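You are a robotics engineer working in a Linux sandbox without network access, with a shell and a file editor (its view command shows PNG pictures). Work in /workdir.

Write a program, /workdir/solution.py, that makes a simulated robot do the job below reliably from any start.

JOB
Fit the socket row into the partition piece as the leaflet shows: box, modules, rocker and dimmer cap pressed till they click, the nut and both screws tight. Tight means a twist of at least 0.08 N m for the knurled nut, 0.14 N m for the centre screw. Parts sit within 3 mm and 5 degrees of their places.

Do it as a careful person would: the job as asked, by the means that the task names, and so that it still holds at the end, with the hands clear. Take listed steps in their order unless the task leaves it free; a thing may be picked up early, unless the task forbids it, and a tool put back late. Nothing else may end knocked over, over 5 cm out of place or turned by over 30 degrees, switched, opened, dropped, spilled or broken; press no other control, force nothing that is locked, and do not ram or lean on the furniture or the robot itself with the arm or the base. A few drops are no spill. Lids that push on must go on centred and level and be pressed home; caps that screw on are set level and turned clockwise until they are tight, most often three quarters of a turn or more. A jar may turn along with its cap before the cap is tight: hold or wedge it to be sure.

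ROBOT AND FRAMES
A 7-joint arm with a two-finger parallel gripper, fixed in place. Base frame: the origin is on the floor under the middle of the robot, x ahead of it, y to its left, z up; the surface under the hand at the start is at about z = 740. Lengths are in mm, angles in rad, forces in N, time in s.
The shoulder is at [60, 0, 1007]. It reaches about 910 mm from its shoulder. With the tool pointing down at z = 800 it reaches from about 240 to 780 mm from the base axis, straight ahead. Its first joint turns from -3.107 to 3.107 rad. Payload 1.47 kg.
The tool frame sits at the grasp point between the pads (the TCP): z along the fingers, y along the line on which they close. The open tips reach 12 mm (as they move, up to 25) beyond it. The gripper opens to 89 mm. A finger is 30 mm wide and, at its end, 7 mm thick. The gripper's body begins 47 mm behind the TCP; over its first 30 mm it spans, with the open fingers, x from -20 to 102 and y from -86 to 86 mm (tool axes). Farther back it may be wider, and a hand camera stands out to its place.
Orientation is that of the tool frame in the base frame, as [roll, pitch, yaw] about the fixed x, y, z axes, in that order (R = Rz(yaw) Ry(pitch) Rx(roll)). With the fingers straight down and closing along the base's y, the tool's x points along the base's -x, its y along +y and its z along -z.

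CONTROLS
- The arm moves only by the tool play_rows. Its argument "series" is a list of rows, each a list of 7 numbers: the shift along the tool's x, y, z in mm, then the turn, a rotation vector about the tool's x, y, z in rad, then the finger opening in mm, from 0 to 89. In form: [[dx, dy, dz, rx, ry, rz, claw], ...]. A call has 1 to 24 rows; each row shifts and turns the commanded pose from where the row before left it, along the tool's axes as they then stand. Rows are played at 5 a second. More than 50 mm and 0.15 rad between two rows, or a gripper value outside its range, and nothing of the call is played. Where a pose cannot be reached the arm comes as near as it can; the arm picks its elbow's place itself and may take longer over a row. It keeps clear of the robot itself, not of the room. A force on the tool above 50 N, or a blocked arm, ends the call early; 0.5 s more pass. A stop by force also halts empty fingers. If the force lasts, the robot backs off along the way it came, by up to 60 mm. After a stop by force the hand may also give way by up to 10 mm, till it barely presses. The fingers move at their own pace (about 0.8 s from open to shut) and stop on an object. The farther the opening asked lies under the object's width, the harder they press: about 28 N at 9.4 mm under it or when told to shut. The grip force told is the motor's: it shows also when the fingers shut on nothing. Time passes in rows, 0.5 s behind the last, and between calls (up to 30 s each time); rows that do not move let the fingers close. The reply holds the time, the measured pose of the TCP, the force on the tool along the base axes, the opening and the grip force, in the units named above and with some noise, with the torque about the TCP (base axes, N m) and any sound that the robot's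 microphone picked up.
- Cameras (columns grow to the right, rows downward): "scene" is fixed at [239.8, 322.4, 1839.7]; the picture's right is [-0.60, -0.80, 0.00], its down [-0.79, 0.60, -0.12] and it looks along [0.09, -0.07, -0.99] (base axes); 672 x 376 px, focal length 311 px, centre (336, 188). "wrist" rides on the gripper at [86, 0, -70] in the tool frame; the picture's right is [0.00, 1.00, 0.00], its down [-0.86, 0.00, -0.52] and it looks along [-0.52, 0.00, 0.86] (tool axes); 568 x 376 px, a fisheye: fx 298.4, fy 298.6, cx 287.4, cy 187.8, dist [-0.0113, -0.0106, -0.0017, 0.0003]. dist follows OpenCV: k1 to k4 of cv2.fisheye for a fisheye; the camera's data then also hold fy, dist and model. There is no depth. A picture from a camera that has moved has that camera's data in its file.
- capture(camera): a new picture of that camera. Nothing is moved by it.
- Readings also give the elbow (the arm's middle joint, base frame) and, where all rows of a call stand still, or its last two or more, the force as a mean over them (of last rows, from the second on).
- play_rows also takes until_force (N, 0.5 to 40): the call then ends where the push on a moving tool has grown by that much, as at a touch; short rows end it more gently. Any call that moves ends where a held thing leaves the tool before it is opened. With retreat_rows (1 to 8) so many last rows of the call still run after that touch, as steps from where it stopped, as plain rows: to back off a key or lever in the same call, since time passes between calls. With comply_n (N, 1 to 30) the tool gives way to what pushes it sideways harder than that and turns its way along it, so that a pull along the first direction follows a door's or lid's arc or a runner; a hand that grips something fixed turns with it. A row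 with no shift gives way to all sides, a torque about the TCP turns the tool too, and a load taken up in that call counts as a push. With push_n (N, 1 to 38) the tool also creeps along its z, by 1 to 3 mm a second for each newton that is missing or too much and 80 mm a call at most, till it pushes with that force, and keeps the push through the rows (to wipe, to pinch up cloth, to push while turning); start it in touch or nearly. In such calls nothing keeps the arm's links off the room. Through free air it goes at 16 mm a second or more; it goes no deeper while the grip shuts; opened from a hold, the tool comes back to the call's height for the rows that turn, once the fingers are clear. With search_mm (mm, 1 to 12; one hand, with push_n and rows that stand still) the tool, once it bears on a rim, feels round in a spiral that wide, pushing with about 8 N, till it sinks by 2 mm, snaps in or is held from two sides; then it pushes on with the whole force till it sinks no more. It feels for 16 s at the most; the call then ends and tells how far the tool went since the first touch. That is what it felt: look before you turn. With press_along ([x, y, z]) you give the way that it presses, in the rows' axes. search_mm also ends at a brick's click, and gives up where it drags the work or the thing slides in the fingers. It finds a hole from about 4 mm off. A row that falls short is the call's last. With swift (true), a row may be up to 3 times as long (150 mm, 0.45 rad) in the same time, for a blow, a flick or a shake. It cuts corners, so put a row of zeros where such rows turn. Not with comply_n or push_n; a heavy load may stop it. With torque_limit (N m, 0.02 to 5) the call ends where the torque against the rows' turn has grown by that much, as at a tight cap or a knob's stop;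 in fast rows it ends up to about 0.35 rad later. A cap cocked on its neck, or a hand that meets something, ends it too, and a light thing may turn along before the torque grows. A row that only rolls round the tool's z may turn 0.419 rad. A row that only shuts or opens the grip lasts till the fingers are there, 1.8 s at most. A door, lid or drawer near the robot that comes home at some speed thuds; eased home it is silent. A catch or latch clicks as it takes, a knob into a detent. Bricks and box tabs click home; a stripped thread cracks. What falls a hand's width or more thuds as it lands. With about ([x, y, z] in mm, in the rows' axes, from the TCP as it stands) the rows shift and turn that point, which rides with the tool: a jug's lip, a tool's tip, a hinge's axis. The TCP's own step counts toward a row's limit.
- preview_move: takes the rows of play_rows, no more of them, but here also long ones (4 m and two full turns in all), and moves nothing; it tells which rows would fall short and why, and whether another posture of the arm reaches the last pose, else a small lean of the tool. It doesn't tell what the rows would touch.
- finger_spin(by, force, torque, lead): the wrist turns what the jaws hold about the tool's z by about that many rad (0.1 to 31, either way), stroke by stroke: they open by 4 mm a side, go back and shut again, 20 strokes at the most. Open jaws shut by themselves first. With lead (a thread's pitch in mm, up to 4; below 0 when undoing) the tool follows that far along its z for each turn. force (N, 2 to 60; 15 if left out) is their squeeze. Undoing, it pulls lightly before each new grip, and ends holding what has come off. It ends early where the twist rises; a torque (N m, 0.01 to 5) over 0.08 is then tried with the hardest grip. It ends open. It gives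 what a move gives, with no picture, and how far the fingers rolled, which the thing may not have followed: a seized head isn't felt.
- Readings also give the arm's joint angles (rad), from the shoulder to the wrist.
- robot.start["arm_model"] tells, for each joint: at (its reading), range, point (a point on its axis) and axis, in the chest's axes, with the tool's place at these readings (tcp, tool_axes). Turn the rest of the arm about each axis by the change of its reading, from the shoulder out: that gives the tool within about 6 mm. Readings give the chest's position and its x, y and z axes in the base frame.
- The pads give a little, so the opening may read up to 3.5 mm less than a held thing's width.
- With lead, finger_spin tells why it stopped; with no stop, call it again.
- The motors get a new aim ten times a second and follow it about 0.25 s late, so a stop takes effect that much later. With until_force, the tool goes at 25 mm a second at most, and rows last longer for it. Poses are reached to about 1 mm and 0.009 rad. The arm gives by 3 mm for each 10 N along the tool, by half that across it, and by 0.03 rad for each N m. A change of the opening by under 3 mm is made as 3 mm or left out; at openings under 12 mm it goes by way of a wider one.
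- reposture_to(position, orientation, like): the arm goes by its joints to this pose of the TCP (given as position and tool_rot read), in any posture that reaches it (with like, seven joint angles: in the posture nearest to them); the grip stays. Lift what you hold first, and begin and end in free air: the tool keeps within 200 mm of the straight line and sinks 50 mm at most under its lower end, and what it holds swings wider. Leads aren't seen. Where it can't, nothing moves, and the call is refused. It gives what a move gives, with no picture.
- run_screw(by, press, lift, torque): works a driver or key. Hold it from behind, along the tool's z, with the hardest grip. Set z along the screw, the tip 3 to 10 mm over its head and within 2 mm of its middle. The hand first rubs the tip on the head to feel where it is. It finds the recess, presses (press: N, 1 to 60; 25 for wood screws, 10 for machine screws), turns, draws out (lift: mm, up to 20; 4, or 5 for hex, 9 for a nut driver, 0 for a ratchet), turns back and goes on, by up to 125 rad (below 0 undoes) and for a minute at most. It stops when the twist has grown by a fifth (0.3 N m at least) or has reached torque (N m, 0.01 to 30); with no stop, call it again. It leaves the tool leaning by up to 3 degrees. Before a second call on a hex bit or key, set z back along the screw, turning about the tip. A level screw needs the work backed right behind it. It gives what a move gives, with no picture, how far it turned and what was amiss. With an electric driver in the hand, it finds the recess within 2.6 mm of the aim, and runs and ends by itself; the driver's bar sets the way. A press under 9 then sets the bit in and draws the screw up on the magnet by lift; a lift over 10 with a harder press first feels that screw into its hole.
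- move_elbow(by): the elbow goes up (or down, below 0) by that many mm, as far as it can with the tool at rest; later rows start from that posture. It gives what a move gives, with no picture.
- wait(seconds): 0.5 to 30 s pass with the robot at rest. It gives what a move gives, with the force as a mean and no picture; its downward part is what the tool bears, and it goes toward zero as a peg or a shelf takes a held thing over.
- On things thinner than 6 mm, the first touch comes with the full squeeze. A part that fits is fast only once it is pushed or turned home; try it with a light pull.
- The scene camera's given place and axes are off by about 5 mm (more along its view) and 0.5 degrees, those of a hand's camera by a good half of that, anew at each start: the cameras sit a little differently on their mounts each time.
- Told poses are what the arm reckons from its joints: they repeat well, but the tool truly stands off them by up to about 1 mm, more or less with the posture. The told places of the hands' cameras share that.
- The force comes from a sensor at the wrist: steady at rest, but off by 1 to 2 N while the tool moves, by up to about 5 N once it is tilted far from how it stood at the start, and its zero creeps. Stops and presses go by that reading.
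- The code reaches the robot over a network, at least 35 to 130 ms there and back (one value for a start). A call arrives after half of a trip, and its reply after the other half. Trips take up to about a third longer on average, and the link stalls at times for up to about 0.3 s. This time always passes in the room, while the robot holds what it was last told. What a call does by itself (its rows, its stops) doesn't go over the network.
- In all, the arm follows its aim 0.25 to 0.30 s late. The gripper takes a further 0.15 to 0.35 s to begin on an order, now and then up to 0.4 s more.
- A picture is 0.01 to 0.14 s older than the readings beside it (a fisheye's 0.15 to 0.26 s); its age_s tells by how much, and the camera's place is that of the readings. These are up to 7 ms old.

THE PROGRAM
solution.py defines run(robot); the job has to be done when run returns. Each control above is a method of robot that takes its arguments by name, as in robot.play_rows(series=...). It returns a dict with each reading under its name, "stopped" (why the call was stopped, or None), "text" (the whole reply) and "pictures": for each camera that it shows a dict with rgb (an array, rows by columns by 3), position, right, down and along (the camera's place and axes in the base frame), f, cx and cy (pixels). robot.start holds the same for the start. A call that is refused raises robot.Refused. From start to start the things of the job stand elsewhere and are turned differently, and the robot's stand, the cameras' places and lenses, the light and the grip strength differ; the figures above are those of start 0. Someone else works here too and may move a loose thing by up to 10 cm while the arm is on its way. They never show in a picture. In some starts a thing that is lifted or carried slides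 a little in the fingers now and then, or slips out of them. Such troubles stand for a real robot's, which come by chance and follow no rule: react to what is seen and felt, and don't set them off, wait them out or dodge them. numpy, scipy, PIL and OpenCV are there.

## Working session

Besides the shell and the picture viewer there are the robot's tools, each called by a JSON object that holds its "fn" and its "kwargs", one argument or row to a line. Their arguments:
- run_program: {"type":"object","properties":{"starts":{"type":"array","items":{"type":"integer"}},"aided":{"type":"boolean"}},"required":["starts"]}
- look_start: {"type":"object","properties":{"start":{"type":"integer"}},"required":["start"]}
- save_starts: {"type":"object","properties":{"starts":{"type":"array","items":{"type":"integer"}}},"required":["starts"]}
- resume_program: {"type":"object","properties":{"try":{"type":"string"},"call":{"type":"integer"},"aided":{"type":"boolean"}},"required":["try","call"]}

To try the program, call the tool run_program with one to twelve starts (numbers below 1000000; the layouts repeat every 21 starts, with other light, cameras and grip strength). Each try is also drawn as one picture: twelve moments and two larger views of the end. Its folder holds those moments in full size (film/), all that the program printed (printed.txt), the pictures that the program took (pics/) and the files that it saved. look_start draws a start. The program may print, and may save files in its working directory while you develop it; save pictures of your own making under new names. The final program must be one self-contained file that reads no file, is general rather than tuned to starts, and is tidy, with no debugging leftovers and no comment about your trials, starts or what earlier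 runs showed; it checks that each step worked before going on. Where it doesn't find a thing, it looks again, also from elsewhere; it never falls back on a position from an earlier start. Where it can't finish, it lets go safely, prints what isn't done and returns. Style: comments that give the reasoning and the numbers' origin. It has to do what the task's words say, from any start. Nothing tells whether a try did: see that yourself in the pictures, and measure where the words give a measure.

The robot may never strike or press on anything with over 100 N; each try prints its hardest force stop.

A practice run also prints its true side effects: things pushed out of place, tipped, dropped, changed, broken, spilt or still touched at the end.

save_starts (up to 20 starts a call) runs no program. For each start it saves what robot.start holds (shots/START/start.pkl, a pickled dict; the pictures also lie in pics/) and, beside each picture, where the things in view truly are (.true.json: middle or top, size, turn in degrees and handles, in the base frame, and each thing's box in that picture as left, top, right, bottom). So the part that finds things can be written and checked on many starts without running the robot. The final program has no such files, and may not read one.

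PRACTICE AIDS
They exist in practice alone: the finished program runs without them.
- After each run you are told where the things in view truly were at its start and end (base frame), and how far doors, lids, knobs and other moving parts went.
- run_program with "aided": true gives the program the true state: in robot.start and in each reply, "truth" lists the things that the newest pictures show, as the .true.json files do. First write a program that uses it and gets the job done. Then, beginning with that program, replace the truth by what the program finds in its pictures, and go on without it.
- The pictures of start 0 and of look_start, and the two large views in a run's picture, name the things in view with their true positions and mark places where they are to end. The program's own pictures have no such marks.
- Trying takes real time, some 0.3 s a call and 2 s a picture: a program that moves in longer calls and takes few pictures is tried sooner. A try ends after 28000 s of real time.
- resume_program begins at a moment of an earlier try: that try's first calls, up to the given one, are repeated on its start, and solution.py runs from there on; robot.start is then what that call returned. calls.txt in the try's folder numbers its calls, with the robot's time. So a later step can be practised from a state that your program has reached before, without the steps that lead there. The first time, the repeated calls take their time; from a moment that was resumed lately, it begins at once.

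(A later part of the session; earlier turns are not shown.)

```bash
cd /workdir && ls -la . src dev && cat build.sh && cat src/a_arm.py
```

```text
.:
total 76
drwxr-xr-x  9 agent agent  4096 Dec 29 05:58 .
drwxr-xr-x 22 root  root   4096 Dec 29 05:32 ..
-rwxr-xr-x  1 agent agent   128 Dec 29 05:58 build.sh
drwxr-xr-x  2 agent agent  4096 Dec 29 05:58 dev
-rw-r--r--  1 agent agent   769 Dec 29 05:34 mont.py
drwxr-xr-x  2 agent agent  4096 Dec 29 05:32 pics
drwxr-xr-x 31 agent agent  4096 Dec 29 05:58 runs
drwxr-xr-x 22 agent agent  4096 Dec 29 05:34 shots
-rw-r--r--  1 agent agent 23669 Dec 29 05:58 solution.py
drwxr-xr-x  2 agent agent  4096 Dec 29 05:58 src
drwxr-xr-x  3 agent agent  4096 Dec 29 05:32 start0
-rw-r--r--  1 agent agent   281 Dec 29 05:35 truth.py
drwxr-xr-x  2 agent agent  4096 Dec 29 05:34 v

dev:
total 48
drwxr-xr-x 2 agent agent 4096 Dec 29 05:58 .
drwxr-xr-x 9 agent agent 4096 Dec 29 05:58 ..
-rw-r--r-- 1 agent agent 1634 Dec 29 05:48 ba.py
-rw-r--r-- 1 agent agent 4588 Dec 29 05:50 base.py
-rw-r--r-- 1 agent agent 1315 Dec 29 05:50 m1.py
-rw-r--r-- 1 agent agent 2685 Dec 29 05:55 m2.py
-rw-r--r-- 1 agent agent 3002 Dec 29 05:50 part.pkl
-rw-r--r-- 1 agent agent 1374 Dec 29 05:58 t1.py
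-rw-r--r-- 1 agent agent 2024 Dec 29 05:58 trace.py
-rw-r--r-- 1 agent agent 4265 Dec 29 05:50 vis.py

src:
total 32
drwxr-xr-x 2 agent agent 4096 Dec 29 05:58 .
drwxr-xr-x 9 agent agent 4096 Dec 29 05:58 ..
-rw-r--r-- 1 agent agent 6744 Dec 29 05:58 a_arm.py
-rw-r--r-- 1 agent agent 7062 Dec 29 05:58 b_shapes.py
-rw-r--r-- 1 agent agent 6465 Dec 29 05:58 c_vision.py
#!/bin/bash
# build.sh main.py : development build with tracing
cd /workdir; cat src/[a-y]_*.py dev/trace.py "$@" > solution.py
import cv2
import numpy as np
from scipy.spatial.transform import Rotation

UP = np.array([0., 0., 1.])
DEG = np.pi / 180


class Trouble(Exception):
    """A step did not work; whoever catches it tries again or gives up."""


# ---------------------------------------------------------------- poses (4 x 4 matrices, mm)

def pose(p=(0, 0, 0), turn=(0, 0, 0)):
    T = np.eye(4)
    T[:3, :3] = cv2.Rodrigues(np.asarray(turn, float))[0]
    T[:3, 3] = p
    return T


def flat(x, y, z, yaw=0.):
    return pose((x, y, z), (0, 0, yaw))


def inv(T):
    out = np.eye(4)
    out[:3, :3] = T[:3, :3].T
    out[:3, 3] = -T[:3, :3].T @ T[:3, 3]
    return out


def apply(T, points):
    return np.asarray(points, float) @ T[:3, :3].T + T[:3, 3]


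def turn_of(T):
    return Rotation.from_matrix(T[:3, :3]).as_rotvec()


def yaw_of(T):
    return np.arctan2(T[1, 0], T[0, 0])


def lean_of(T):
    """Angle between a pose's z and the vertical, up or down."""
    return np.arccos(min(1., abs(T[2, 2])))


def raised(T, dz):
    return pose((0, 0, dz)) @ T


def wrap(angle, period=2 * np.pi):
    return (angle + period / 2) % period - period / 2


def norm(v):
    return float(np.linalg.norm(v))


def between(A, B, share):
    T = A @ pose(turn=turn_of(inv(A) @ B) * share)
    T[:3, 3] = A[:3, 3] + (B[:3, 3] - A[:3, 3]) * share
    return T


# A level pose times DOWN is the tool pointing down, its camera on the pose's +x side.
DOWN = pose(turn=(np.pi, 0, 0))


def tip(opening):
    """How far the fingertips reach beyond the TCP: they swing on links of 55 mm, which
    stand straight at an opening of 19 mm (measured by touching the bench)."""
    return 25.3 - 55 + np.sqrt(55 ** 2 - (opening / 2 - 9.5) ** 2)


# ---------------------------------------------------------------- the arm

class Chain:
    """The arm's kinematics, from the model that the robot tells at the start."""

    def __init__(self, start):
        model = start["arm_model"]
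        chest = np.eye(4)
        chest[:3, :3] = np.array(start["chest axes"]).T
        chest[:3, 3] = start["chest position"]
        self.at, self.range = np.array(model["at"]), np.array(model["range"])
        self.points = apply(chest, model["point"])
        self.axes = np.array(model["axis"]) @ chest[:3, :3].T
        self.axes /= np.linalg.norm(self.axes, axis=1)[:, None]
        self.tool = chest @ pose(model["tcp"], Rotation.from_matrix(np.array(model["tool_axes"]).T).as_rotvec())
        self.shoulder = self.points[0]

    def forward(self, q):
        """The tool's pose, and a point on each joint's axis and that axis."""
        R, t, points, axes = np.eye(3), np.zeros(3), [], []
        for point, axis, angle in zip(self.points, self.axes, q - self.at):
            points.append(R @ point + t)
            axes.append(R @ axis)
            R = R @ cv2.Rodrigues(axis * angle)[0]
            t = points[-1] - R @ point
        T = np.eye(4)
        T[:3, :3], T[:3, 3] = R, t
        return T @ self.tool, np.array(points), np.array(axes)

    def polar(self, T):
        x, y = T[:2, 3] - self.shoulder[:2]
        return np.hypot(x, y), np.arctan2(y, x)

    def solve(self, T, near=None):
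        """Joints for a pose with the elbow on top (third joint at 0), or None. Margins are
        kept to the joints' ends and to the stretched arm, where it would follow badly."""
        bearing = self.polar(T)[1]
        heading = np.arctan2(T[0, 1], -T[1, 1])
        q = np.array([bearing, 0.3, 0, 1.6, 0, 1.2, wrap(bearing - heading)] if near is None else near, float)
        q[2] = 0
        free = [0, 1, 3, 4, 5, 6]
        for _ in range(30):
            now, points, axes = self.forward(q)
            error = np.r_[(T[:3, 3] - now[:3, 3]) / 300, now[:3, :3] @ turn_of(inv(now) @ T)]
            if np.abs(error).max() < 1e-3:
                q[6] = wrap(q[6])
                inside = np.all((q > self.range[:, 0] + 0.12) & (q < self.range[:, 1] - 0.12))
                return q if inside and q[3] > 0.72 else None
            J = np.c_[np.cross(axes, now[:3, 3] - points) / 300, axes].T[:, free]
            step = J.T @ np.linalg.solve(J @ J.T + 1e-3 * np.eye(6), error)
            q[free] += step * min(1, 0.5 / np.abs(step).max())
        return None


class Arm:
    """Turns poses into rows. Rows count from the commanded pose, so that one is tracked."""

    def __init__(self, robot):
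        self.robot, self.chain = robot, Chain(robot.start)
        self.reply, self.heard = robot.start, ""
        self.aim, self.opening = self.pose, 89.

    @property
    def pose(self):
        return pose(self.reply["position"], Rotation.from_euler("xyz", self.reply["tool_rot"]).as_rotvec())

    @property
    def joints(self):
        return np.array(self.reply["joint angles"])

    @property
    def width(self):
        return self.reply["width"]

    @property
    def force(self):
        return np.array(self.reply["contact_force"])

    def call(self, control, **arguments):
        try:
            self.reply = getattr(self.robot, control)(**arguments)
        except self.robot.Refused as refusal:
            raise Trouble(f"{control} was refused: {refusal}")
        self.heard += self.reply["text"]
        trace(self, control, arguments)
        return self.reply["stopped"]

    def resync(self):
        """After a stop the commanded pose is where the tool got to."""
        self.aim = self.pose

    def play(self, poses, still=0, **options):
        """Go through the poses, then stand for some rows. Gives the reason of a stop, if any."""
        poses = list(poses)
        poses += [poses[-1] if poses else self.aim] * still
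        for first in range(0, len(poses), 24):
            rows = []
            for T in poses[first:first + 24]:
                step = inv(self.aim) @ T
                rows.append([float(v) for v in (*step[:3, 3], *turn_of(step), self.opening)])
                self.aim = T
            stopped = self.call("play_rows", series=rows, **options)
            off = inv(self.aim) @ self.pose
            if norm(turn_of(off)) > 0.04:
                self.resync()
            elif stopped or norm(off[:3, 3]) > 15:
                self.aim = self.aim.copy()
                self.aim[:3, 3] = self.reply["position"]
            if stopped:
                return stopped
        return None

    def line(self, T, step=40., still=0, **options):
        move = inv(self.aim) @ T
        count = int(max(1, np.ceil(norm(move[:3, 3]) / step), np.ceil(norm(turn_of(move)) / 0.13)))
        return self.play([between(self.aim, T, (i + 1) / count) for i in range(count)], still, **options)

    def grip(self, opening):
        self.opening = float(np.clip(opening, 0, 89))
        return self.play([], still=3)
```

```bash
cd /workdir && cat src/b_shapes.py && cat src/c_vision.py && cat dev/trace.py && cat dev/t1.py
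```

```text
# ---------------------------------------------------------------- shapes
# Sizes were measured in close pictures. A part's frame has its origin under its middle and
# its x along the row. An edge sample is: point, tangent, depth of the face under the edge.

def stroke(a, b, count, drop=0.):
    a, b = np.array(a, float), np.array(b, float)
    share = 0.06 + 0.88 * (np.arange(count)[:, None] + 0.5) / count
    return np.c_[a + (b - a) * share, np.tile((b - a) / norm(b - a), (count, 1)), np.full(count, drop)]


def rectangle(length, width, z, x=0., y=0., drop=0., pitch=3.):
    corners = [(x + i * length / 2, y + j * width / 2, z) for i, j in ((-1, -1), (1, -1), (1, 1), (-1, 1))]
    return np.vstack([stroke(corners[i], corners[(i + 1) % 4], max(2, int((length, width)[i % 2] / pitch)), drop)
                      for i in range(4)])


def circle(diameter, z, x=0., y=0., drop=0.):
    a = np.linspace(0, 2 * np.pi, max(10, int(diameter * 1.3)), endpoint=False)
    return np.c_[x + diameter / 2 * np.cos(a), y + diameter / 2 * np.sin(a), 0 * a + z,
                 -np.sin(a), np.cos(a), 0 * a, 0 * a + drop]


def block(length, width, low, high, x=0., y=0.):
    """A solid: its middle's pose and its half sizes."""
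    return pose((x, y, (low + high) / 2)), np.array([length, width, high - low]) / 2


def moved(T, solids):
    return [(T @ middle, half) for middle, half in solids]


def skin(solids, pitch):
    """Points on the solids' faces."""
    out = []
    for middle, half in solids:
        axes = [np.linspace(-h, h, int(np.ceil(2 * h / pitch)) + 1) for h in half]
        grid = np.stack(np.meshgrid(*axes), -1).reshape(-1, 3)
        out.append(apply(middle, grid[(np.abs(grid) > half - 1e-6).any(1)]))
    return np.vstack(out)


def clearance(points, solids):
    """The least distance from points to solids, below 0 inside."""
    least = 1e3
    for middle, half in solids:
        beyond = np.abs((points - middle[:3, 3]) @ middle[:3, :3]) - half
        least = min(least, (np.linalg.norm(np.maximum(beyond, 0), axis=1) + np.minimum(beyond.max(1), 0)).min())
    return least


def hidden(eye, points, solids, grow=0.):
    """Which points have a solid between them and the eye."""
    out = np.zeros(len(points), bool)
    for middle, half in solids:
        start = (eye - middle[:3, 3]) @ middle[:3, :3]
        ray = (points - eye) @ middle[:3, :3] + 1e-9
        a, b = (-half - grow - start) / ray, (half + grow - start) / ray
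        enter, leave = np.minimum(a, b).max(1), np.maximum(a, b).min(1)
        out |= (enter < leave) & (leave > 0) & (enter < 1)
    return out


class Shape:
    def __init__(self, edges, solids):
        self.edges, self.solids = np.vstack(edges), solids
        self.height = max(middle[2, 3] + half[2] for middle, half in solids)


PITCH = 71.                                  # from one place of the row to the next
PLACES = (np.arange(4) - 1.5) * PITCH
BOARD = 61.                                  # the partition's top over the bench
SLOT = (282., 68.2)                          # its opening
PLATE, BLOCK_TOP, BLOCK = 28., 38., 42.      # a module's plate, and the block that stands on it
RIM = 46.                                    # the box's rim over its bottom
FRAME_TOP, LEDGE = 12., 7.                   # the frame's face, and the ledge that bears the covers
COVER, COVER_FLOOR = 55., 9.                 # a cover's side, and the floor that bears its screw


def module(*marks, extra=()):
    return Shape([rectangle(70, 70, PLATE), rectangle(BLOCK, BLOCK, BLOCK_TOP, drop=10),
                  rectangle(5, 5, PLATE, y=30), rectangle(5, 5, PLATE, y=-30), *marks],
                 [block(70, 70, PLATE - 1.5, PLATE), block(BLOCK, BLOCK, 0, BLOCK_TOP), *extra])


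SHAPES = {
    "partition": Shape(
        [rectangle(340, 150, BOARD, drop=12, pitch=6), rectangle(*SLOT, BOARD, drop=12, pitch=6)],
        [block(340, 41, BOARD - 12, BOARD, y=s * 54.6) for s in (-1, 1)]
        + [block(29, 150, BOARD - 12, BOARD, x=s * 155.5) for s in (-1, 1)]
        + [block(340, 34, 0, BOARD - 12, y=s * 57) for s in (-1, 1)]),
    "box": Shape(
        [rectangle(286, 73, RIM, pitch=4)] + [circle(20, 2, x) for x in PLACES]
        + [circle(3.5, RIM + 2, x, s * 30) for x in PLACES for s in (-1, 1)],
        [block(286, 5, 0, RIM, y=s * 34) for s in (-1, 1)] + [block(4, 73, 0, RIM, x=s * 141) for s in (-1, 1)]
        + [block(2, 64, 0, RIM, x=x) for x in (-PITCH, 0, PITCH)]),
    "power module": module(rectangle(5, 5, BLOCK_TOP), circle(6, BLOCK_TOP, 9.5), circle(6, BLOCK_TOP, -9.5)),
    "data module": module(rectangle(5, 5, BLOCK_TOP), rectangle(12, 12, BLOCK_TOP, 14),
                          rectangle(12, 12, BLOCK_TOP, -14)),
    "switch module": module(rectangle(14, 24, BLOCK_TOP)),
    "dimmer module": module(extra=[block(10, 10, BLOCK_TOP, 60)]),
    "frame": Shape(
        [rectangle(294, 81, FRAME_TOP, drop=12, pitch=4)] + [rectangle(47, 47, LEDGE, x, pitch=4) for x in PLACES]
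        + [rectangle(56, 56, FRAME_TOP, x, drop=5, pitch=4) for x in PLACES],
        [block(294, 12.5, 0, FRAME_TOP, y=s * 34.25) for s in (-1, 1)]
        + [block(15, 81, 0, FRAME_TOP, x=x) for x in (-PITCH, 0, PITCH)]
        + [block(12.5, 81, 0, FRAME_TOP, x=s * 140.75) for s in (-1, 1)]),
    "socket cover": Shape(
        [rectangle(COVER, COVER, 15, drop=15), circle(38.5, 15, drop=6), circle(5.3, COVER_FLOOR),
         circle(5, COVER_FLOOR, 9.5), circle(5, COVER_FLOOR, -9.5)],
        [block(COVER, COVER, 0, COVER_FLOOR)] + [block(COVER, 8, 0, 15, y=s * 23.5) for s in (-1, 1)]
        + [block(8, COVER, 0, 15, x=s * 23.5) for s in (-1, 1)]),
    "data cover": Shape(
        [rectangle(17.5, COVER, 14, s * 18.75, drop=5) for s in (-1, 1)]
        + [rectangle(12, 12, 14, s * 18, pitch=2) for s in (-1, 1)] + [circle(5.3, COVER_FLOOR)],
        [block(COVER, COVER, 0, COVER_FLOOR)] + [block(17.5, COVER, 0, 14, s * 18.75) for s in (-1, 1)]),
    "rocker": Shape([rectangle(COVER, COVER, 14, drop=14)], [block(COVER, COVER, 0, 14)]),
    "dimmer cover": Shape([rectangle(COVER, COVER, 9, drop=9), circle(10.6, 9)], [block(COVER, COVER, 0, 9)]),
    "nut": Shape([circle(20, 9, drop=9), circle(11, 9)], [block(20, 20, 0, 9)]),
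    "cap": Shape([circle(35, 22, drop=22), circle(27, 22)], [block(36, 36, 0, 22)]),
}


def fingers(opening):
    """The fingers in the tool's frame. Their outline was felt against an edge: 7 mm thick at
    the tip, 14 up to 40 mm from it, then widening to the knuckle."""
    end = tip(opening)
    return [block(30, thick - inner, end - far, end - near, y=side * (opening / 2 + (thick + inner) / 2))
            for side in (-1, 1)
            for inner, thick, near, far in ((0, 7, 0, 10), (0, 14, 10, 40), (0, 19, 40, 46), (0, 26, 46, 52),
                                            (0, 43, 52, 75))]


def hand_body(opening):
    """The gripper's body, its camera and the wrist's last link, as the task gives them."""
    return [block(40, opening + 84, -77, -47), block(82, 50, -110, -47, x=61), block(90, 100, -250, -77)]


# ---------------------------------------------------------------- pictures

class View:
    """A picture and its camera. mount is the error of the told camera pose, in its own axes."""

    def __init__(self, picture, tool=None, opening=0.):
        self.data, self.tool = picture, tool
        self.rgb = cv2.GaussianBlur(picture["rgb"].astype(np.float32), (0, 0), 0.6)
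        axes = np.array([picture["right"], picture["down"], picture["along"]]).T
        self.told = self.camera = pose(picture["position"], Rotation.from_matrix(axes).as_rotvec())
        self.fingers = [] if tool is None else moved(tool, fingers(opening))

    def mounted(self, mount):
        self.camera = self.told @ mount
        return self

    @property
    def eye(self):
        return self.camera[:3, 3]

    def project(self, points):
        data = self.data
        x, y, z = np.moveaxis((points - self.eye) @ self.camera[:3, :3], -1, 0)
        if "dist" in data:
            radius = np.hypot(x, y) + 1e-9
            angle = np.arctan2(radius, z)
            scale = angle * np.polyval([*data["dist"][::-1], 1], angle ** 2) / radius
        else:
            scale = 1 / np.maximum(z, 1e-3)
        return np.stack([data["f"] * scale * x + data["cx"], data.get("fy", data["f"]) * scale * y + data["cy"]], -1)

    def inside(self, pixels):
        """Within the picture, and within the fisheye's round field, which ends at 315 px."""
        height, width = self.rgb.shape[:2]
        u, v = pixels[..., 0], pixels[..., 1]
        good = (u > 4) & (u < width - 5) & (v > 4) & (v < height - 5)
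        if "dist" in self.data:
            good &= (np.hypot(u - self.data["cx"], v - self.data["cy"]) < 305) & (v < height - 16)
        return good

    def sample(self, pixels, image=None):
        pixels = pixels.astype(np.float32)
        return cv2.remap(self.rgb if image is None else image, pixels[..., 0], pixels[..., 1], cv2.INTER_CUBIC)

    def sees(self, points, blockers=()):
        return (self.inside(self.project(points)) & ~hidden(self.eye, points, self.fingers, 1.5)
                & ~hidden(self.eye, points, blockers, 0.5))

    def edges(self, shape, T, reach, blockers):
        """Look for the shape's edges within reach pixels of where pose T puts them. Gives the
        samples that should show, the edge's pixel and normal at each, and which were found."""
        points = apply(T, shape.edges[:, :3])
        pixels = self.project(points)
        along = self.project(points + shape.edges[:, 3:6] @ T[:3, :3].T) - pixels
        along /= np.linalg.norm(along, axis=1)[:, None] + 1e-9
        normal = along[:, ::-1] * [1, -1]
        shown = self.sees(points, blockers) & ~hidden(self.eye, points, moved(T, shape.solids), -0.4)
        # A side face seen almost edge-on puts a second edge right next to the one sought.
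        foot = points - shape.edges[:, 6:] * T[:3, 2]
        side = ((self.project(foot) - pixels) * normal).sum(1)
        shown &= ~((side > 0.4) & (side < 3.5))
        if not shown.any():
            return shown, pixels[shown], normal[shown], shown[shown]
        pixels, along, normal = pixels[shown], along[shown], normal[shown]
        offsets = np.arange(-reach - 0.75, reach + 0.76, 0.25)
        line = pixels[:, None] + offsets[:, None] * normal[:, None]
        profile = sum(self.sample(line + k * along[:, None]) for k in (-1, 0, 1)) / 3
        slope = np.linalg.norm(profile[:, 4:] - profile[:, :-4], axis=2)
        before, here, after, offsets = slope[:, :-2], slope[:, 1:-1], slope[:, 2:], offsets[3:-3]
        # Of the peaks the nearest fairly strong one is taken, so strength counts by its root.
        merit = ((here >= before) & (here > after)) * np.sqrt(here) * np.exp(-0.5 * (offsets / reach) ** 2)
        best = np.arange(len(pixels)), merit.argmax(1)
        a, b, c = before[best], here[best], after[best]
        offset = offsets[best[1]] + 0.125 * np.clip((a - c) / np.minimum(a - 2 * b + c, -1e-6), -1, 1)
        return shown, pixels + offset[:, None] * normal, normal, (merit[best] > 0) & (b > 4)


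def settle(residuals, x, spread, pixel):
    """Robust least squares: residuals in pixels, x drawn toward 0 as far as spread says."""
    for _ in range(4):
        r = residuals(x)
        J = np.stack([(residuals(x + step) - r) / 1e-3 for step in np.diag(spread * 1e-3)], 1)
        # Neighbouring samples share their errors, so four of them count as one.
        weight = 0.25 / (pixel ** 2 + r ** 2)
        x = x - spread * np.linalg.solve(J.T @ (J * weight[:, None]) + np.eye(len(x)), J.T @ (weight * r) + x / spread)
    return x


# How far a pose may be from its guess: x, y, z in mm and turns about them in rad.
LYING = np.array([15, 15, 0.7, 0.002, 0.002, 0.3])
LOOSE = np.array([4, 4, 4, 0.08, 0.08, 0.08])
MOUNT = np.array([2.5, 2.5, 5, 0.005, 0.005, 0.005])


class Fit:
    """The pose that lays a shape's edges on those of the pictures. With mount (the guess and
    its spread) the camera's mount is fitted along with it. share is the part of the edges that
    should show and were found within a pixel."""

    def __init__(self, shape, guess, views, spread=LYING, reach=6., blockers=(), mount=None):
        middle = pose((0, 0, shape.height))

        def place(x):
            if mount:
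                self.mount = mount[0] @ pose(x[6:9], x[9:])
                for view in views:
                    view.mounted(self.mount)
            return guess @ middle @ pose(x[:3], x[3:6]) @ inv(middle)

        def residuals(x):
            points = apply(place(x), shape.edges[:, :3])
            return np.concatenate([((view.project(points[shown][found]) - pixels[found]) * normal[found]).sum(1)
                                   for view, (shown, pixels, normal, found) in zip(views, seen)])

        spread = np.r_[spread, mount[1]] if mount else spread
        x = np.zeros(len(spread))
        for reach in (reach, max(2., reach * 0.7), max(2., reach * 0.45), 2., 1.5):
            seen = [view.edges(shape, place(x), reach, blockers) for view in views]
            x = settle(residuals, x, spread, reach / 5)
        r = np.abs(residuals(x))
        self.pose, self.count = place(x), sum(shown.sum() for shown, *_ in seen)
        self.share = (r < 0.8).sum() / max(self.count, 1)
        self.miss = np.median(r) if len(r) else 9.
        trace_fit(self, shape, views, seen)

    def good(self, share=0.6):
        return self.count >= 20 and self.share >= share
import pickle as _pk, re as _re, os as _os
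np.set_printoptions(precision=2, suppress=True, linewidth=200)
_LOG = open('trace.txt', 'w') if _os.path.basename(_os.getcwd()) not in ('dev', 'workdir', 'src') else open(_os.devnull, 'w')
_N = [0]
_VIEWS = []
_DRAW = [True]
def say(*a):
    print(*a, file=_LOG, flush=True)
def trace(arm, control, arguments):
    _N[0] += 1
    r = arm.reply
    extra = [l for l in r['text'].split('\n') if not _re.match(r'(time_s|position|tool_rot|contact_force|moment|width|grasp_force|joint|elbow|chest)', l)]
    opt = {k: v for k, v in arguments.items() if k != 'series'}
    say('  #%d' % _N[0], control if control != 'play_rows' else 'rows%d' % len(arguments['series']), opt or '', 't', r['time_s'], r['position'], 'F', r['contact_force'], 'w', r['width'], r['grasp_force'], 'j3 %.2f' % r['joint angles'][2], ' | '.join(extra)[:400])
_FITS = [0]
def trace_fit(fit, shape, views, seen):
    if not _DRAW[0] or len(views) > 1: return
    _FITS[0] += 1
    v = views[0]; shown, pixels, normal, found = seen[0]
    im = cv2.resize(v.data['rgb'][..., ::-1], None, fx=2, fy=2, interpolation=cv2.INTER_CUBIC)
    P = v.project(apply(fit.pose, shape.edges[shown, :3]))
    for q, p, n, f in zip(P, pixels, normal, found):
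        ok = f and abs((q - p) @ n) < 0.8
        cv2.circle(im, tuple(int(k) for k in (q + .5) * 2), 1, (0, 255, 0) if ok else (255, 0, 255), -1)
    name = [k for k, s in SHAPES.items() if s is shape]
    cv2.imwrite('fit%03d_%s.jpg' % (_FITS[0], name[0].replace(' ', '_') if name else 'x'), im)
    say('   fit', _FITS[0], name, fit.pose[:3, 3], turn_of(fit.pose) / DEG, 'share %.2f n %d miss %.2f' % (fit.share, fit.count, fit.miss))
def keep(view, tag, truth=None):
    _N[0] += 1
    _VIEWS.append(dict(pic=view.data, tool=view.tool, opening=getattr(view, 'opening', 0), camera=view.camera, tag=tag, call=_N[0], truth=truth))
    say('  #%d' % _N[0], 'capture', len(_VIEWS) - 1, tag)
def dump(**more):
    _pk.dump(dict(views=_VIEWS, **more), open('views.pkl', 'wb'))
def run(robot):
    arm=Arm(robot); T={t['name']:t for t in robot.start['truth']}
    def snap(tag):
        r=robot.capture(camera='wrist'); v=View(r['pictures']['wrist'],arm.pose,arm.width); v.opening=arm.width; keep(v,tag,r['truth']); return v
    def go(X):
        q0,q1=arm.joints,arm.chain.solve(X); A=arm.aim
        n=int(max(abs(q1[6]-q0[6])/0.11,abs(q1[0]-q0[0])/0.1,norm(X[:3,3]-A[:3,3])/35,norm(turn_of(inv(A)@X))/0.1))+1
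        if abs(q1[6]-q0[6])<2.5: return arm.line(X,still=2)
        P=[]
        for i in range(1,n+1):
            M=arm.chain.forward(q0+(q1-q0)*i/n)[0]; M[:3,3]=A[:3,3]+(X[:3,3]-A[:3,3])*i/n; P.append(M)
        arm.play(P+[X],2)
    c=flat(495,-110,740,-np.pi/2)
    go(raised(c,270)@flat(0,0,0,np.pi/2)@DOWN)
    arm.call('move_elbow',by=100); arm.resync()
    for y in (-130,-45,45,130):
        go(raised(c,190)@flat(0,0,0,(90+y)*DEG)@DOWN); snap('roll')
    for x in (-110,110):
        go(raised(c,190)@flat(x,0,0,np.pi/2)@DOWN); snap('shift')
    go(raised(c,190)@flat(0,-55,0,np.pi/2)@DOWN); arm.grip(20)
    for y,z in ((-55,BOARD),(55,BOARD),(0,0)):
        X=raised(c,z+tip(20))@flat(0,y,0,np.pi/2)@DOWN
        arm.line(raised(X,80-z)); arm.line(raised(X,5)); arm.line(raised(X,-5),step=1,until_force=3); say('touch',arm.pose[2,3]-tip(20)); arm.line(raised(X,80-z))
    go(raised(c,270)@flat(0,0,0,np.pi/2)@DOWN)
    dump()
```

```bash
cd /workdir && ls runs | tail -8 && cat runs/013*/trace.txt; cat runs/013*/printed.txt; cat runs/013*/calls.txt; python3 -c "
import pickle
s=pickle.load(open('shots/10/start.pkl','rb'))
print({k:v for k,v in s.items() if k not in('pictures',)})
"; cat dev/base.py; cat shots/10/pics/*scene.true.json | head -c 5000
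```

```text
011_start14
011_start15
011_start16
011_start17
011_start18
011_start19
012_start10
013_start10
  #1 rows24  t 2.6 [429.4, -11.0, 1053.9] F [0.2, -0.1, 0.1] w 88.9 0.0 j3 -0.42 out of reach, approached as far as the arm can: row 10 (row 10: the arm would meet the robot's body; short by 5.0 mm and 0.087 rad)
Traceback (most recent call last):
  File "solution.py", line 158, in call
    self.reply = getattr(self.robot, control)(**arguments)
                 ~~~~~~~~~~~~~~~~~~~~~~~~~~~~^^^^^^^^^^^^^
Refused: row 1 steps farther than a row can; nothing moved

During handling of the above exception, another exception occurred:

Traceback (most recent call last):
  File "solution.py", line 510, in run
    go(raised(c,270)@flat(0,0,0,np.pi/2)@DOWN)
    ~~^^^^^^^^^^^^^^^^^^^^^^^^^^^^^^^^^^^^^^^^
  File "solution.py", line 504, in go
    if abs(q1[6]-q0[6])<2.5: return arm.line(X,still=2)
                                    ~~~~~~~~^^^^^^^^^^^
  File "solution.py", line 193, in line
    return self.play([between(self.aim, T, (i + 1) / count) for i in range(count)], still, **options)
           ~~~~~~~~~^^^^^^^^^^^^^^^^^^^^^^^^^^^^^^^^^^^^^^^^^^^^^^^^^^^^^^^^^^^^^^^^^^^^^^^^^^^^^^^^^
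  File "solution.py", line 179, in play
    stopped = self.call("play_rows", series=rows, **options)
  File "solution.py", line 160, in call
    raise Trouble(f"{control} was refused: {refusal}")
<run_path>.Trouble: play_rows was refused: row 1 steps farther than a row can; nothing moved
1 2.6 s play_rows
{'stopped': None, 'text': 'time_s: 0.0\nposition: [389.8, 48.2, 1081.9]\ntool_rot: [3.142, 0.0, 3.142]\ncontact_force: [0.0, 0.0, 0.0]\nmoment: [0.0, 0.0, 0.0]\nwidth: 88.9\ngrasp_force: 0.0\njoint angles: [1.412, -0.869, -0.787, 2.129, -0.576, 1.686, -2.379]\nelbow: [64.9, -203.0, 1223.9]\nchest position: [-0.0, 0.0, 1007.0]\nchest axes: [[1.0, 0.0, 0.0], [0.0, 1.0, 0.0], [0.0, 0.0, 1.0]]', 'time_s': 0.0, 'position': [389.8, 48.2, 1081.9], 'tool_rot': [3.142, 0.0, 3.142], 'contact_force': [0.0, 0.0, 0.0], 'moment': [0.0, 0.0, 0.0], 'width': 88.9, 'grasp_force': 0.0, 'joint angles': [1.412, -0.869, -0.787, 2.129, -0.576, 1.686, -2.379], 'elbow': [64.9, -203.0, 1223.9], 'chest position': [-0.0, 0.0, 1007.0], 'chest axes': [[1.0, 0.0, 0.0], [0.0, 1.0, 0.0], [0.0, 0.0, 1.0]], 'arm_model': {'at': [1.41127, -0.86882, -0.78749, 2.12878, -0.57613, 1.68651, -2.37958], 'range': [[-3.05433, 3.05433], [-2.02458, 2.05949], [-3.05433, 3.05433], [-0.05236, 3.15905], [-3.05433, 3.05433], [-1.65806, 3.10669], [-3.05433, 3.05433]], 'point': [[60.0, 0.0, 0.0], [60.0, 0.0, 0.0], [24.5, -220.9, 189.2], [65.0, -203.2, 217.5], [335.0, -4.1, 321.5], [335.0, -4.1, 321.5], [390.0, 48.3, 224.5]], 'axis': [[0.0, 0.0, 1.0], [-0.9873, 0.1588, 0.0], [-0.1213, -0.7539, 0.6457], [-0.6241, 0.5638, 0.541], [0.719, 0.6854, 0.1152], [-0.69, 0.7238, -0.0001], [-0.0002, -0.0003, -1.0]], 'slides': [False, False, False, False, False, False, False], 'tcp': [389.9, 48.2, 74.7], 'tool_axes': [[-1.0, 0.0005, 0.0002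], [0.0005, 1.0, -0.0003], [-0.0002, -0.0003, -1.0]]}}
import numpy as np, cv2, pickle, time
from scipy.spatial.transform import Rotation as Rot

def rpy(R): return Rot.from_matrix(R).as_euler('xyz')
def mat(e): return Rot.from_euler('xyz',e).as_matrix()
def rotv(v): return cv2.Rodrigues(np.asarray(v,float))[0]
def logr(R): return Rot.from_matrix(R).as_rotvec()
def wrap(a,per=2*np.pi): return (a+per/2)%per-per/2
def down(yaw): return rotv([0,0,yaw])@np.diag([-1.,1.,-1.])
CAM=np.array([86.,0,-70])
def look_pose(target,dist,yaw,pitch):
    f=np.array([np.cos(yaw),np.sin(yaw),0])
    al=f*np.cos(pitch)-np.array([0,0,1])*np.sin(pitch)
    R=down(yaw)@rotv([0,-(np.radians(58.85)-pitch),0])
    return np.array(target,float)-al*dist-R@CAM,R
class Kin:
    def __init__(s,start):
        m=start['arm_model']; C=np.array(start['chest axes']).T; o=np.array(start['chest position'])
        s.q0=np.array(m['at']); s.lim=np.array(m['range'])
        s.pt=np.array(m['point'])@C.T+o; s.ax=np.array(m['axis'])@C.T
        s.ax/=np.linalg.norm(s.ax,axis=1)[:,None]
        s.p0=C@m['tcp']+o; s.R0=Rot.from_matrix(C@np.array(m['tool_axes']).T).as_matrix()
    def fk(s,q):
        R=np.eye(3); t=np.zeros(3); P=[];A=[]
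        for i in range(7):
            P.append(R@s.pt[i]+t); A.append(R@s.ax[i])
            Ri=rotv(s.ax[i]*(q[i]-s.q0[i])); t=t+R@(s.pt[i]-Ri@s.pt[i]); R=R@Ri
        return R@s.p0+t,R@s.R0,np.array(P),np.array(A)
    def ik(s,p,R,q=None,j3=0.):
        if q is None:
            az=np.arctan2(p[1],p[0]-60); yaw=np.arctan2(-R[0,1],R[1,1])
            q=[az,0.2,j3,1.6,0,1.3,wrap(az-yaw+np.pi)]
        q=np.array(q,float); q[2]=j3; free=[0,1,3,4,5,6]
        for k in range(60):
            pk,Rk,P,A=s.fk(q)
            e=np.r_[(p-pk)/300,logr(R@Rk.T)]
            if np.abs(e).max()<1e-4: break
            J=np.c_[np.cross(A,pk-P)/300,A].T[:,free]
            d=J.T@np.linalg.solve(J@J.T+1e-4*np.eye(6),e)
            q[free]+=d*min(1,0.4/np.abs(d).max())
        else: return None
        q[6]=wrap(q[6])
        return q if np.all(q>s.lim[:,0]+0.05) and np.all(q<s.lim[:,1]-0.05) else None
class Arm:
    def __init__(s,robot):
        s.r=robot; s.last=robot.start; s.claw=89; s.n=0; s.cp,s.cR=s.p,s.R; s.kin=Kin(robot.start); s.log=[]
    @property
    def p(s): return np.array(s.last['position'],float)
    @property
    def R(s): return mat(s.last['tool_rot'])
    @property
    def q(s): return np.array(s.last['joint angles'],float)
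    def play(s,poses,still=0,**kw):
        p0,R0=s.cp,s.cR; rows=[]
        for p,R in poses:
            rows.append([*map(float,R0.T@(p-p0)),*map(float,logr(R0.T@R)),float(s.claw)]); p0,R0=p,R
        rows+=[[0.]*6+[float(s.claw)]]*still
        s.last=s.r.play_rows(series=rows,**kw); s.cp,s.cR=p0,R0
        if s.last['stopped'] or np.linalg.norm(s.p-p0)>4: s.cp=s.p
        if np.linalg.norm(logr(s.R.T@R0))>0.03: s.cR=s.R
        return s.last
    def go(s,p,R=None,claw=None,step=45,turn=0.14,still=0,**kw):
        if R is None: R=s.cR
        if claw is not None: s.claw=claw
        p=np.array(p,float)
        for k in range(5):
            p0,R0=s.cp,s.cR; w=logr(R0.T@R)
            n=int(max(1,np.ceil(np.linalg.norm(p-p0)/step),np.ceil(np.linalg.norm(w)/turn)))
            s.play([(p0+(p-p0)*i/n,R0@rotv(w*i/n)) for i in range(1,min(n,24-still)+1)],still,**kw)
            if n<=24-still or s.last['stopped']: break
        return s.last
    def travel(s,p,R):
        p=np.array(p,float); qt=s.kin.ik(p,R)
        if qt is None: print('no ik',p); return False
        for k in range(6):
            q0,p0,R0=s.q,s.cp,s.cR
            if abs(qt[6]-q0[6])<1 and np.linalg.norm(p-p0)<150: s.go(p,R); return True
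            c=np.array([60,0,0.]); a0,a1=[np.arctan2(v[1],v[0]-60) for v in (p0,p)]; r0,r1=[np.hypot(v[1],v[0]-60) for v in (p0,p)]
            e0=logr(s.kin.fk(q0)[1].T@R0)
            def at(t):
                a=a0+(a1-a0)*t; r=r0+(r1-r0)*t
                return np.array([60+r*np.cos(a),r*np.sin(a),p0[2]+(p[2]-p0[2])*t]),s.kin.fk(q0+(qt-q0)*t)[1]@rotv(e0*(1-t))
            F=[at(t) for t in np.linspace(0,1,13)]
            n=int(np.ceil(12*max(max(np.linalg.norm(b[0]-a[0])/45,np.linalg.norm(logr(a[1].T@b[1]))/0.135) for a,b in zip(F,F[1:]))))
            s.play([at(i/n) for i in range(1,min(n,24)+1)])
            if n<=24 or s.last['stopped']: break
        return True
    def snap(s,cam='wrist',tag=''):
        r=s.r.capture(camera=cam)
        s.log.append(dict(pic=r['pictures'][cam],p=s.p,R=s.R,q=s.q,truth=r.get('truth'),tag=tag,cam=cam,width=s.last['width']))
        return r
def ext(w): return 25.3-55+np.sqrt(55**2-(w/2-9.5)**2)
{"time_s": 0.0, "things": [{"name": "four-way frame", "centre": [453.0, 127.0, 746.0], "size": [294.0, 81.0, 12.0], "yaw": -2.0, "tilt": 0, "foot_top_z": [740.0, 752.0], "box": [205, 162, 269, 261]}, {"name": "socket cover", "centre": [322.0, 221.0, 747.0], "size": [55.0, 55.0, 15.0], "yaw": 102.0, "tilt": 0, "foot_top_z": [740.0, 755.0], "box": [208, 249, 237, 278]}, {"name": "data cover", "centre": [551.0, 238.0, 747.0], "size": [55.0, 55.0, 14.0], "yaw": -102.0, "tilt": 0, "foot_top_z": [740.0, 754.0], "box": [175, 180, 199, 204]}, {"name": "dimmer cover", "centre": [418.0, 247.0, 744.0], "size": [55.0, 55.0, 9.0], "yaw": -87.0, "tilt": 0, "foot_top_z": [740.0, 749.0], "box": [188, 223, 214, 249]}, {"name": "cavity box", "centre": [355.0, -136.0, 765.0], "size": [286.0, 73.0, 50.0], "yaw": -87.0, "tilt": 0, "foot_top_z": [740.0, 790.0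], "box": [284, 161, 386, 232]}, {"name": "power module", "centre": [395.0, -350.0, 759.0], "size": [70.0, 70.0, 38.0], "yaw": 32.0, "tilt": 0, "foot_top_z": [740.0, 778.0], "box": [381, 138, 415, 170]}, {"name": "data module", "centre": [317.0, -460.0, 759.0], "size": [70.0, 70.0, 38.0], "yaw": -98.0, "tilt": 0, "foot_top_z": [740.0, 778.0], "box": [430, 148, 461, 177]}, {"name": "switch module", "centre": [425.0, -489.0, 759.0], "size": [70.0, 70.0, 38.0], "yaw": -104.0, "tilt": 0, "foot_top_z": [740.0, 778.0], "box": [422, 113, 451, 139]}, {"name": "dimmer module", "centre": [662.0, -453.0, 770.0], "size": [70.0, 70.0, 60.0], "yaw": -43.0, "tilt": 0, "foot_top_z": [740.0, 800.0], "box": [375, 50, 404, 77]}, {"name": "switch rocker", "centre": [666.0, 162.0, 747.0], "size": [55.0, 55.0, 14.0], "yaw": 110.0, "tilt": 0, "foot_top_z": [740.0, 754.0], "box": [184, 134, 208, 160]}, {"name": "knurled nut", "centre": [509.0, -477.0, 744.0], "size": [21.0, 21.0, 9.0], "yaw": 117.0, "tilt": 0, "foot_top_z": [740.0, 749.0], "box": [414, 102, 422, 110]}, {"name": "dimmer cap", "centre": [617.0, -158.0, 751.0], "size": [36.0, 36.0, 22.0], "yaw": 140.0, "tilt": 0, "foot_top_z": [740.0, 762.0], "box": [299, 110, 312, 122]}, {"name": "centre screw", "centre": [272.0, -234.0, 744.0], "size": [9.0, 9.0, 15.0], "yaw": 106.0, "tilt": 76, "foot_top_z": [737.0, 750.0]}, {"name": "electric cross screwdriver", "centre": [595.0, 329.0, 899.0], "size": [42.0, 42.0, 134.0], "yaw": 0.0, "tilt": 0, "foot_top_z": [832.0, 966.0], "box": [111, 159, 146, 190]}, {"name": "way bar (green end pushed in: it drives in; red: o", "centre": [595.0, 324.0, 848.0], "moves": "slides", "axis": [0.0, -1.0, -0.01], "now": 5.0, "shut_open": [-5.0, 5.0]}, {"name": "cross screwdriver", "centre": [393.0, 312.0, 755.0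], "size": [204.0, 34.0, 31.0], "yaw": 1.0, "tilt": 0, "foot_top_z": [740.0, 771.0], "handles": [[336.0, 311.0, 755.0]], "box": [168, 221, 200, 289]}]}
```

{"fn": "look_start", "kwargs": {
  "start": 10
}}

```text
time_s: 0.0
position: [389.8, 48.2, 1081.9]
tool_rot: [3.142, 0.0, 3.142]
contact_force: [0.0, 0.0, 0.0]
moment: [0.0, 0.0, 0.0]
width: 88.9
grasp_force: 0.0
joint angles: [1.412, -0.869, -0.787, 2.129, -0.576, 1.686, -2.379]
elbow: [64.9, -203.0, 1223.9]
chest position: [-0.0, 0.0, 1007.0]
chest axes: [[1.0, 0.0, 0.0], [0.0, 1.0, 0.0], [0.0, 0.0, 1.0]]
pictures: runs/014_start10/pics/000_scene.png, runs/014_start10/pics/000_wrist.png
```

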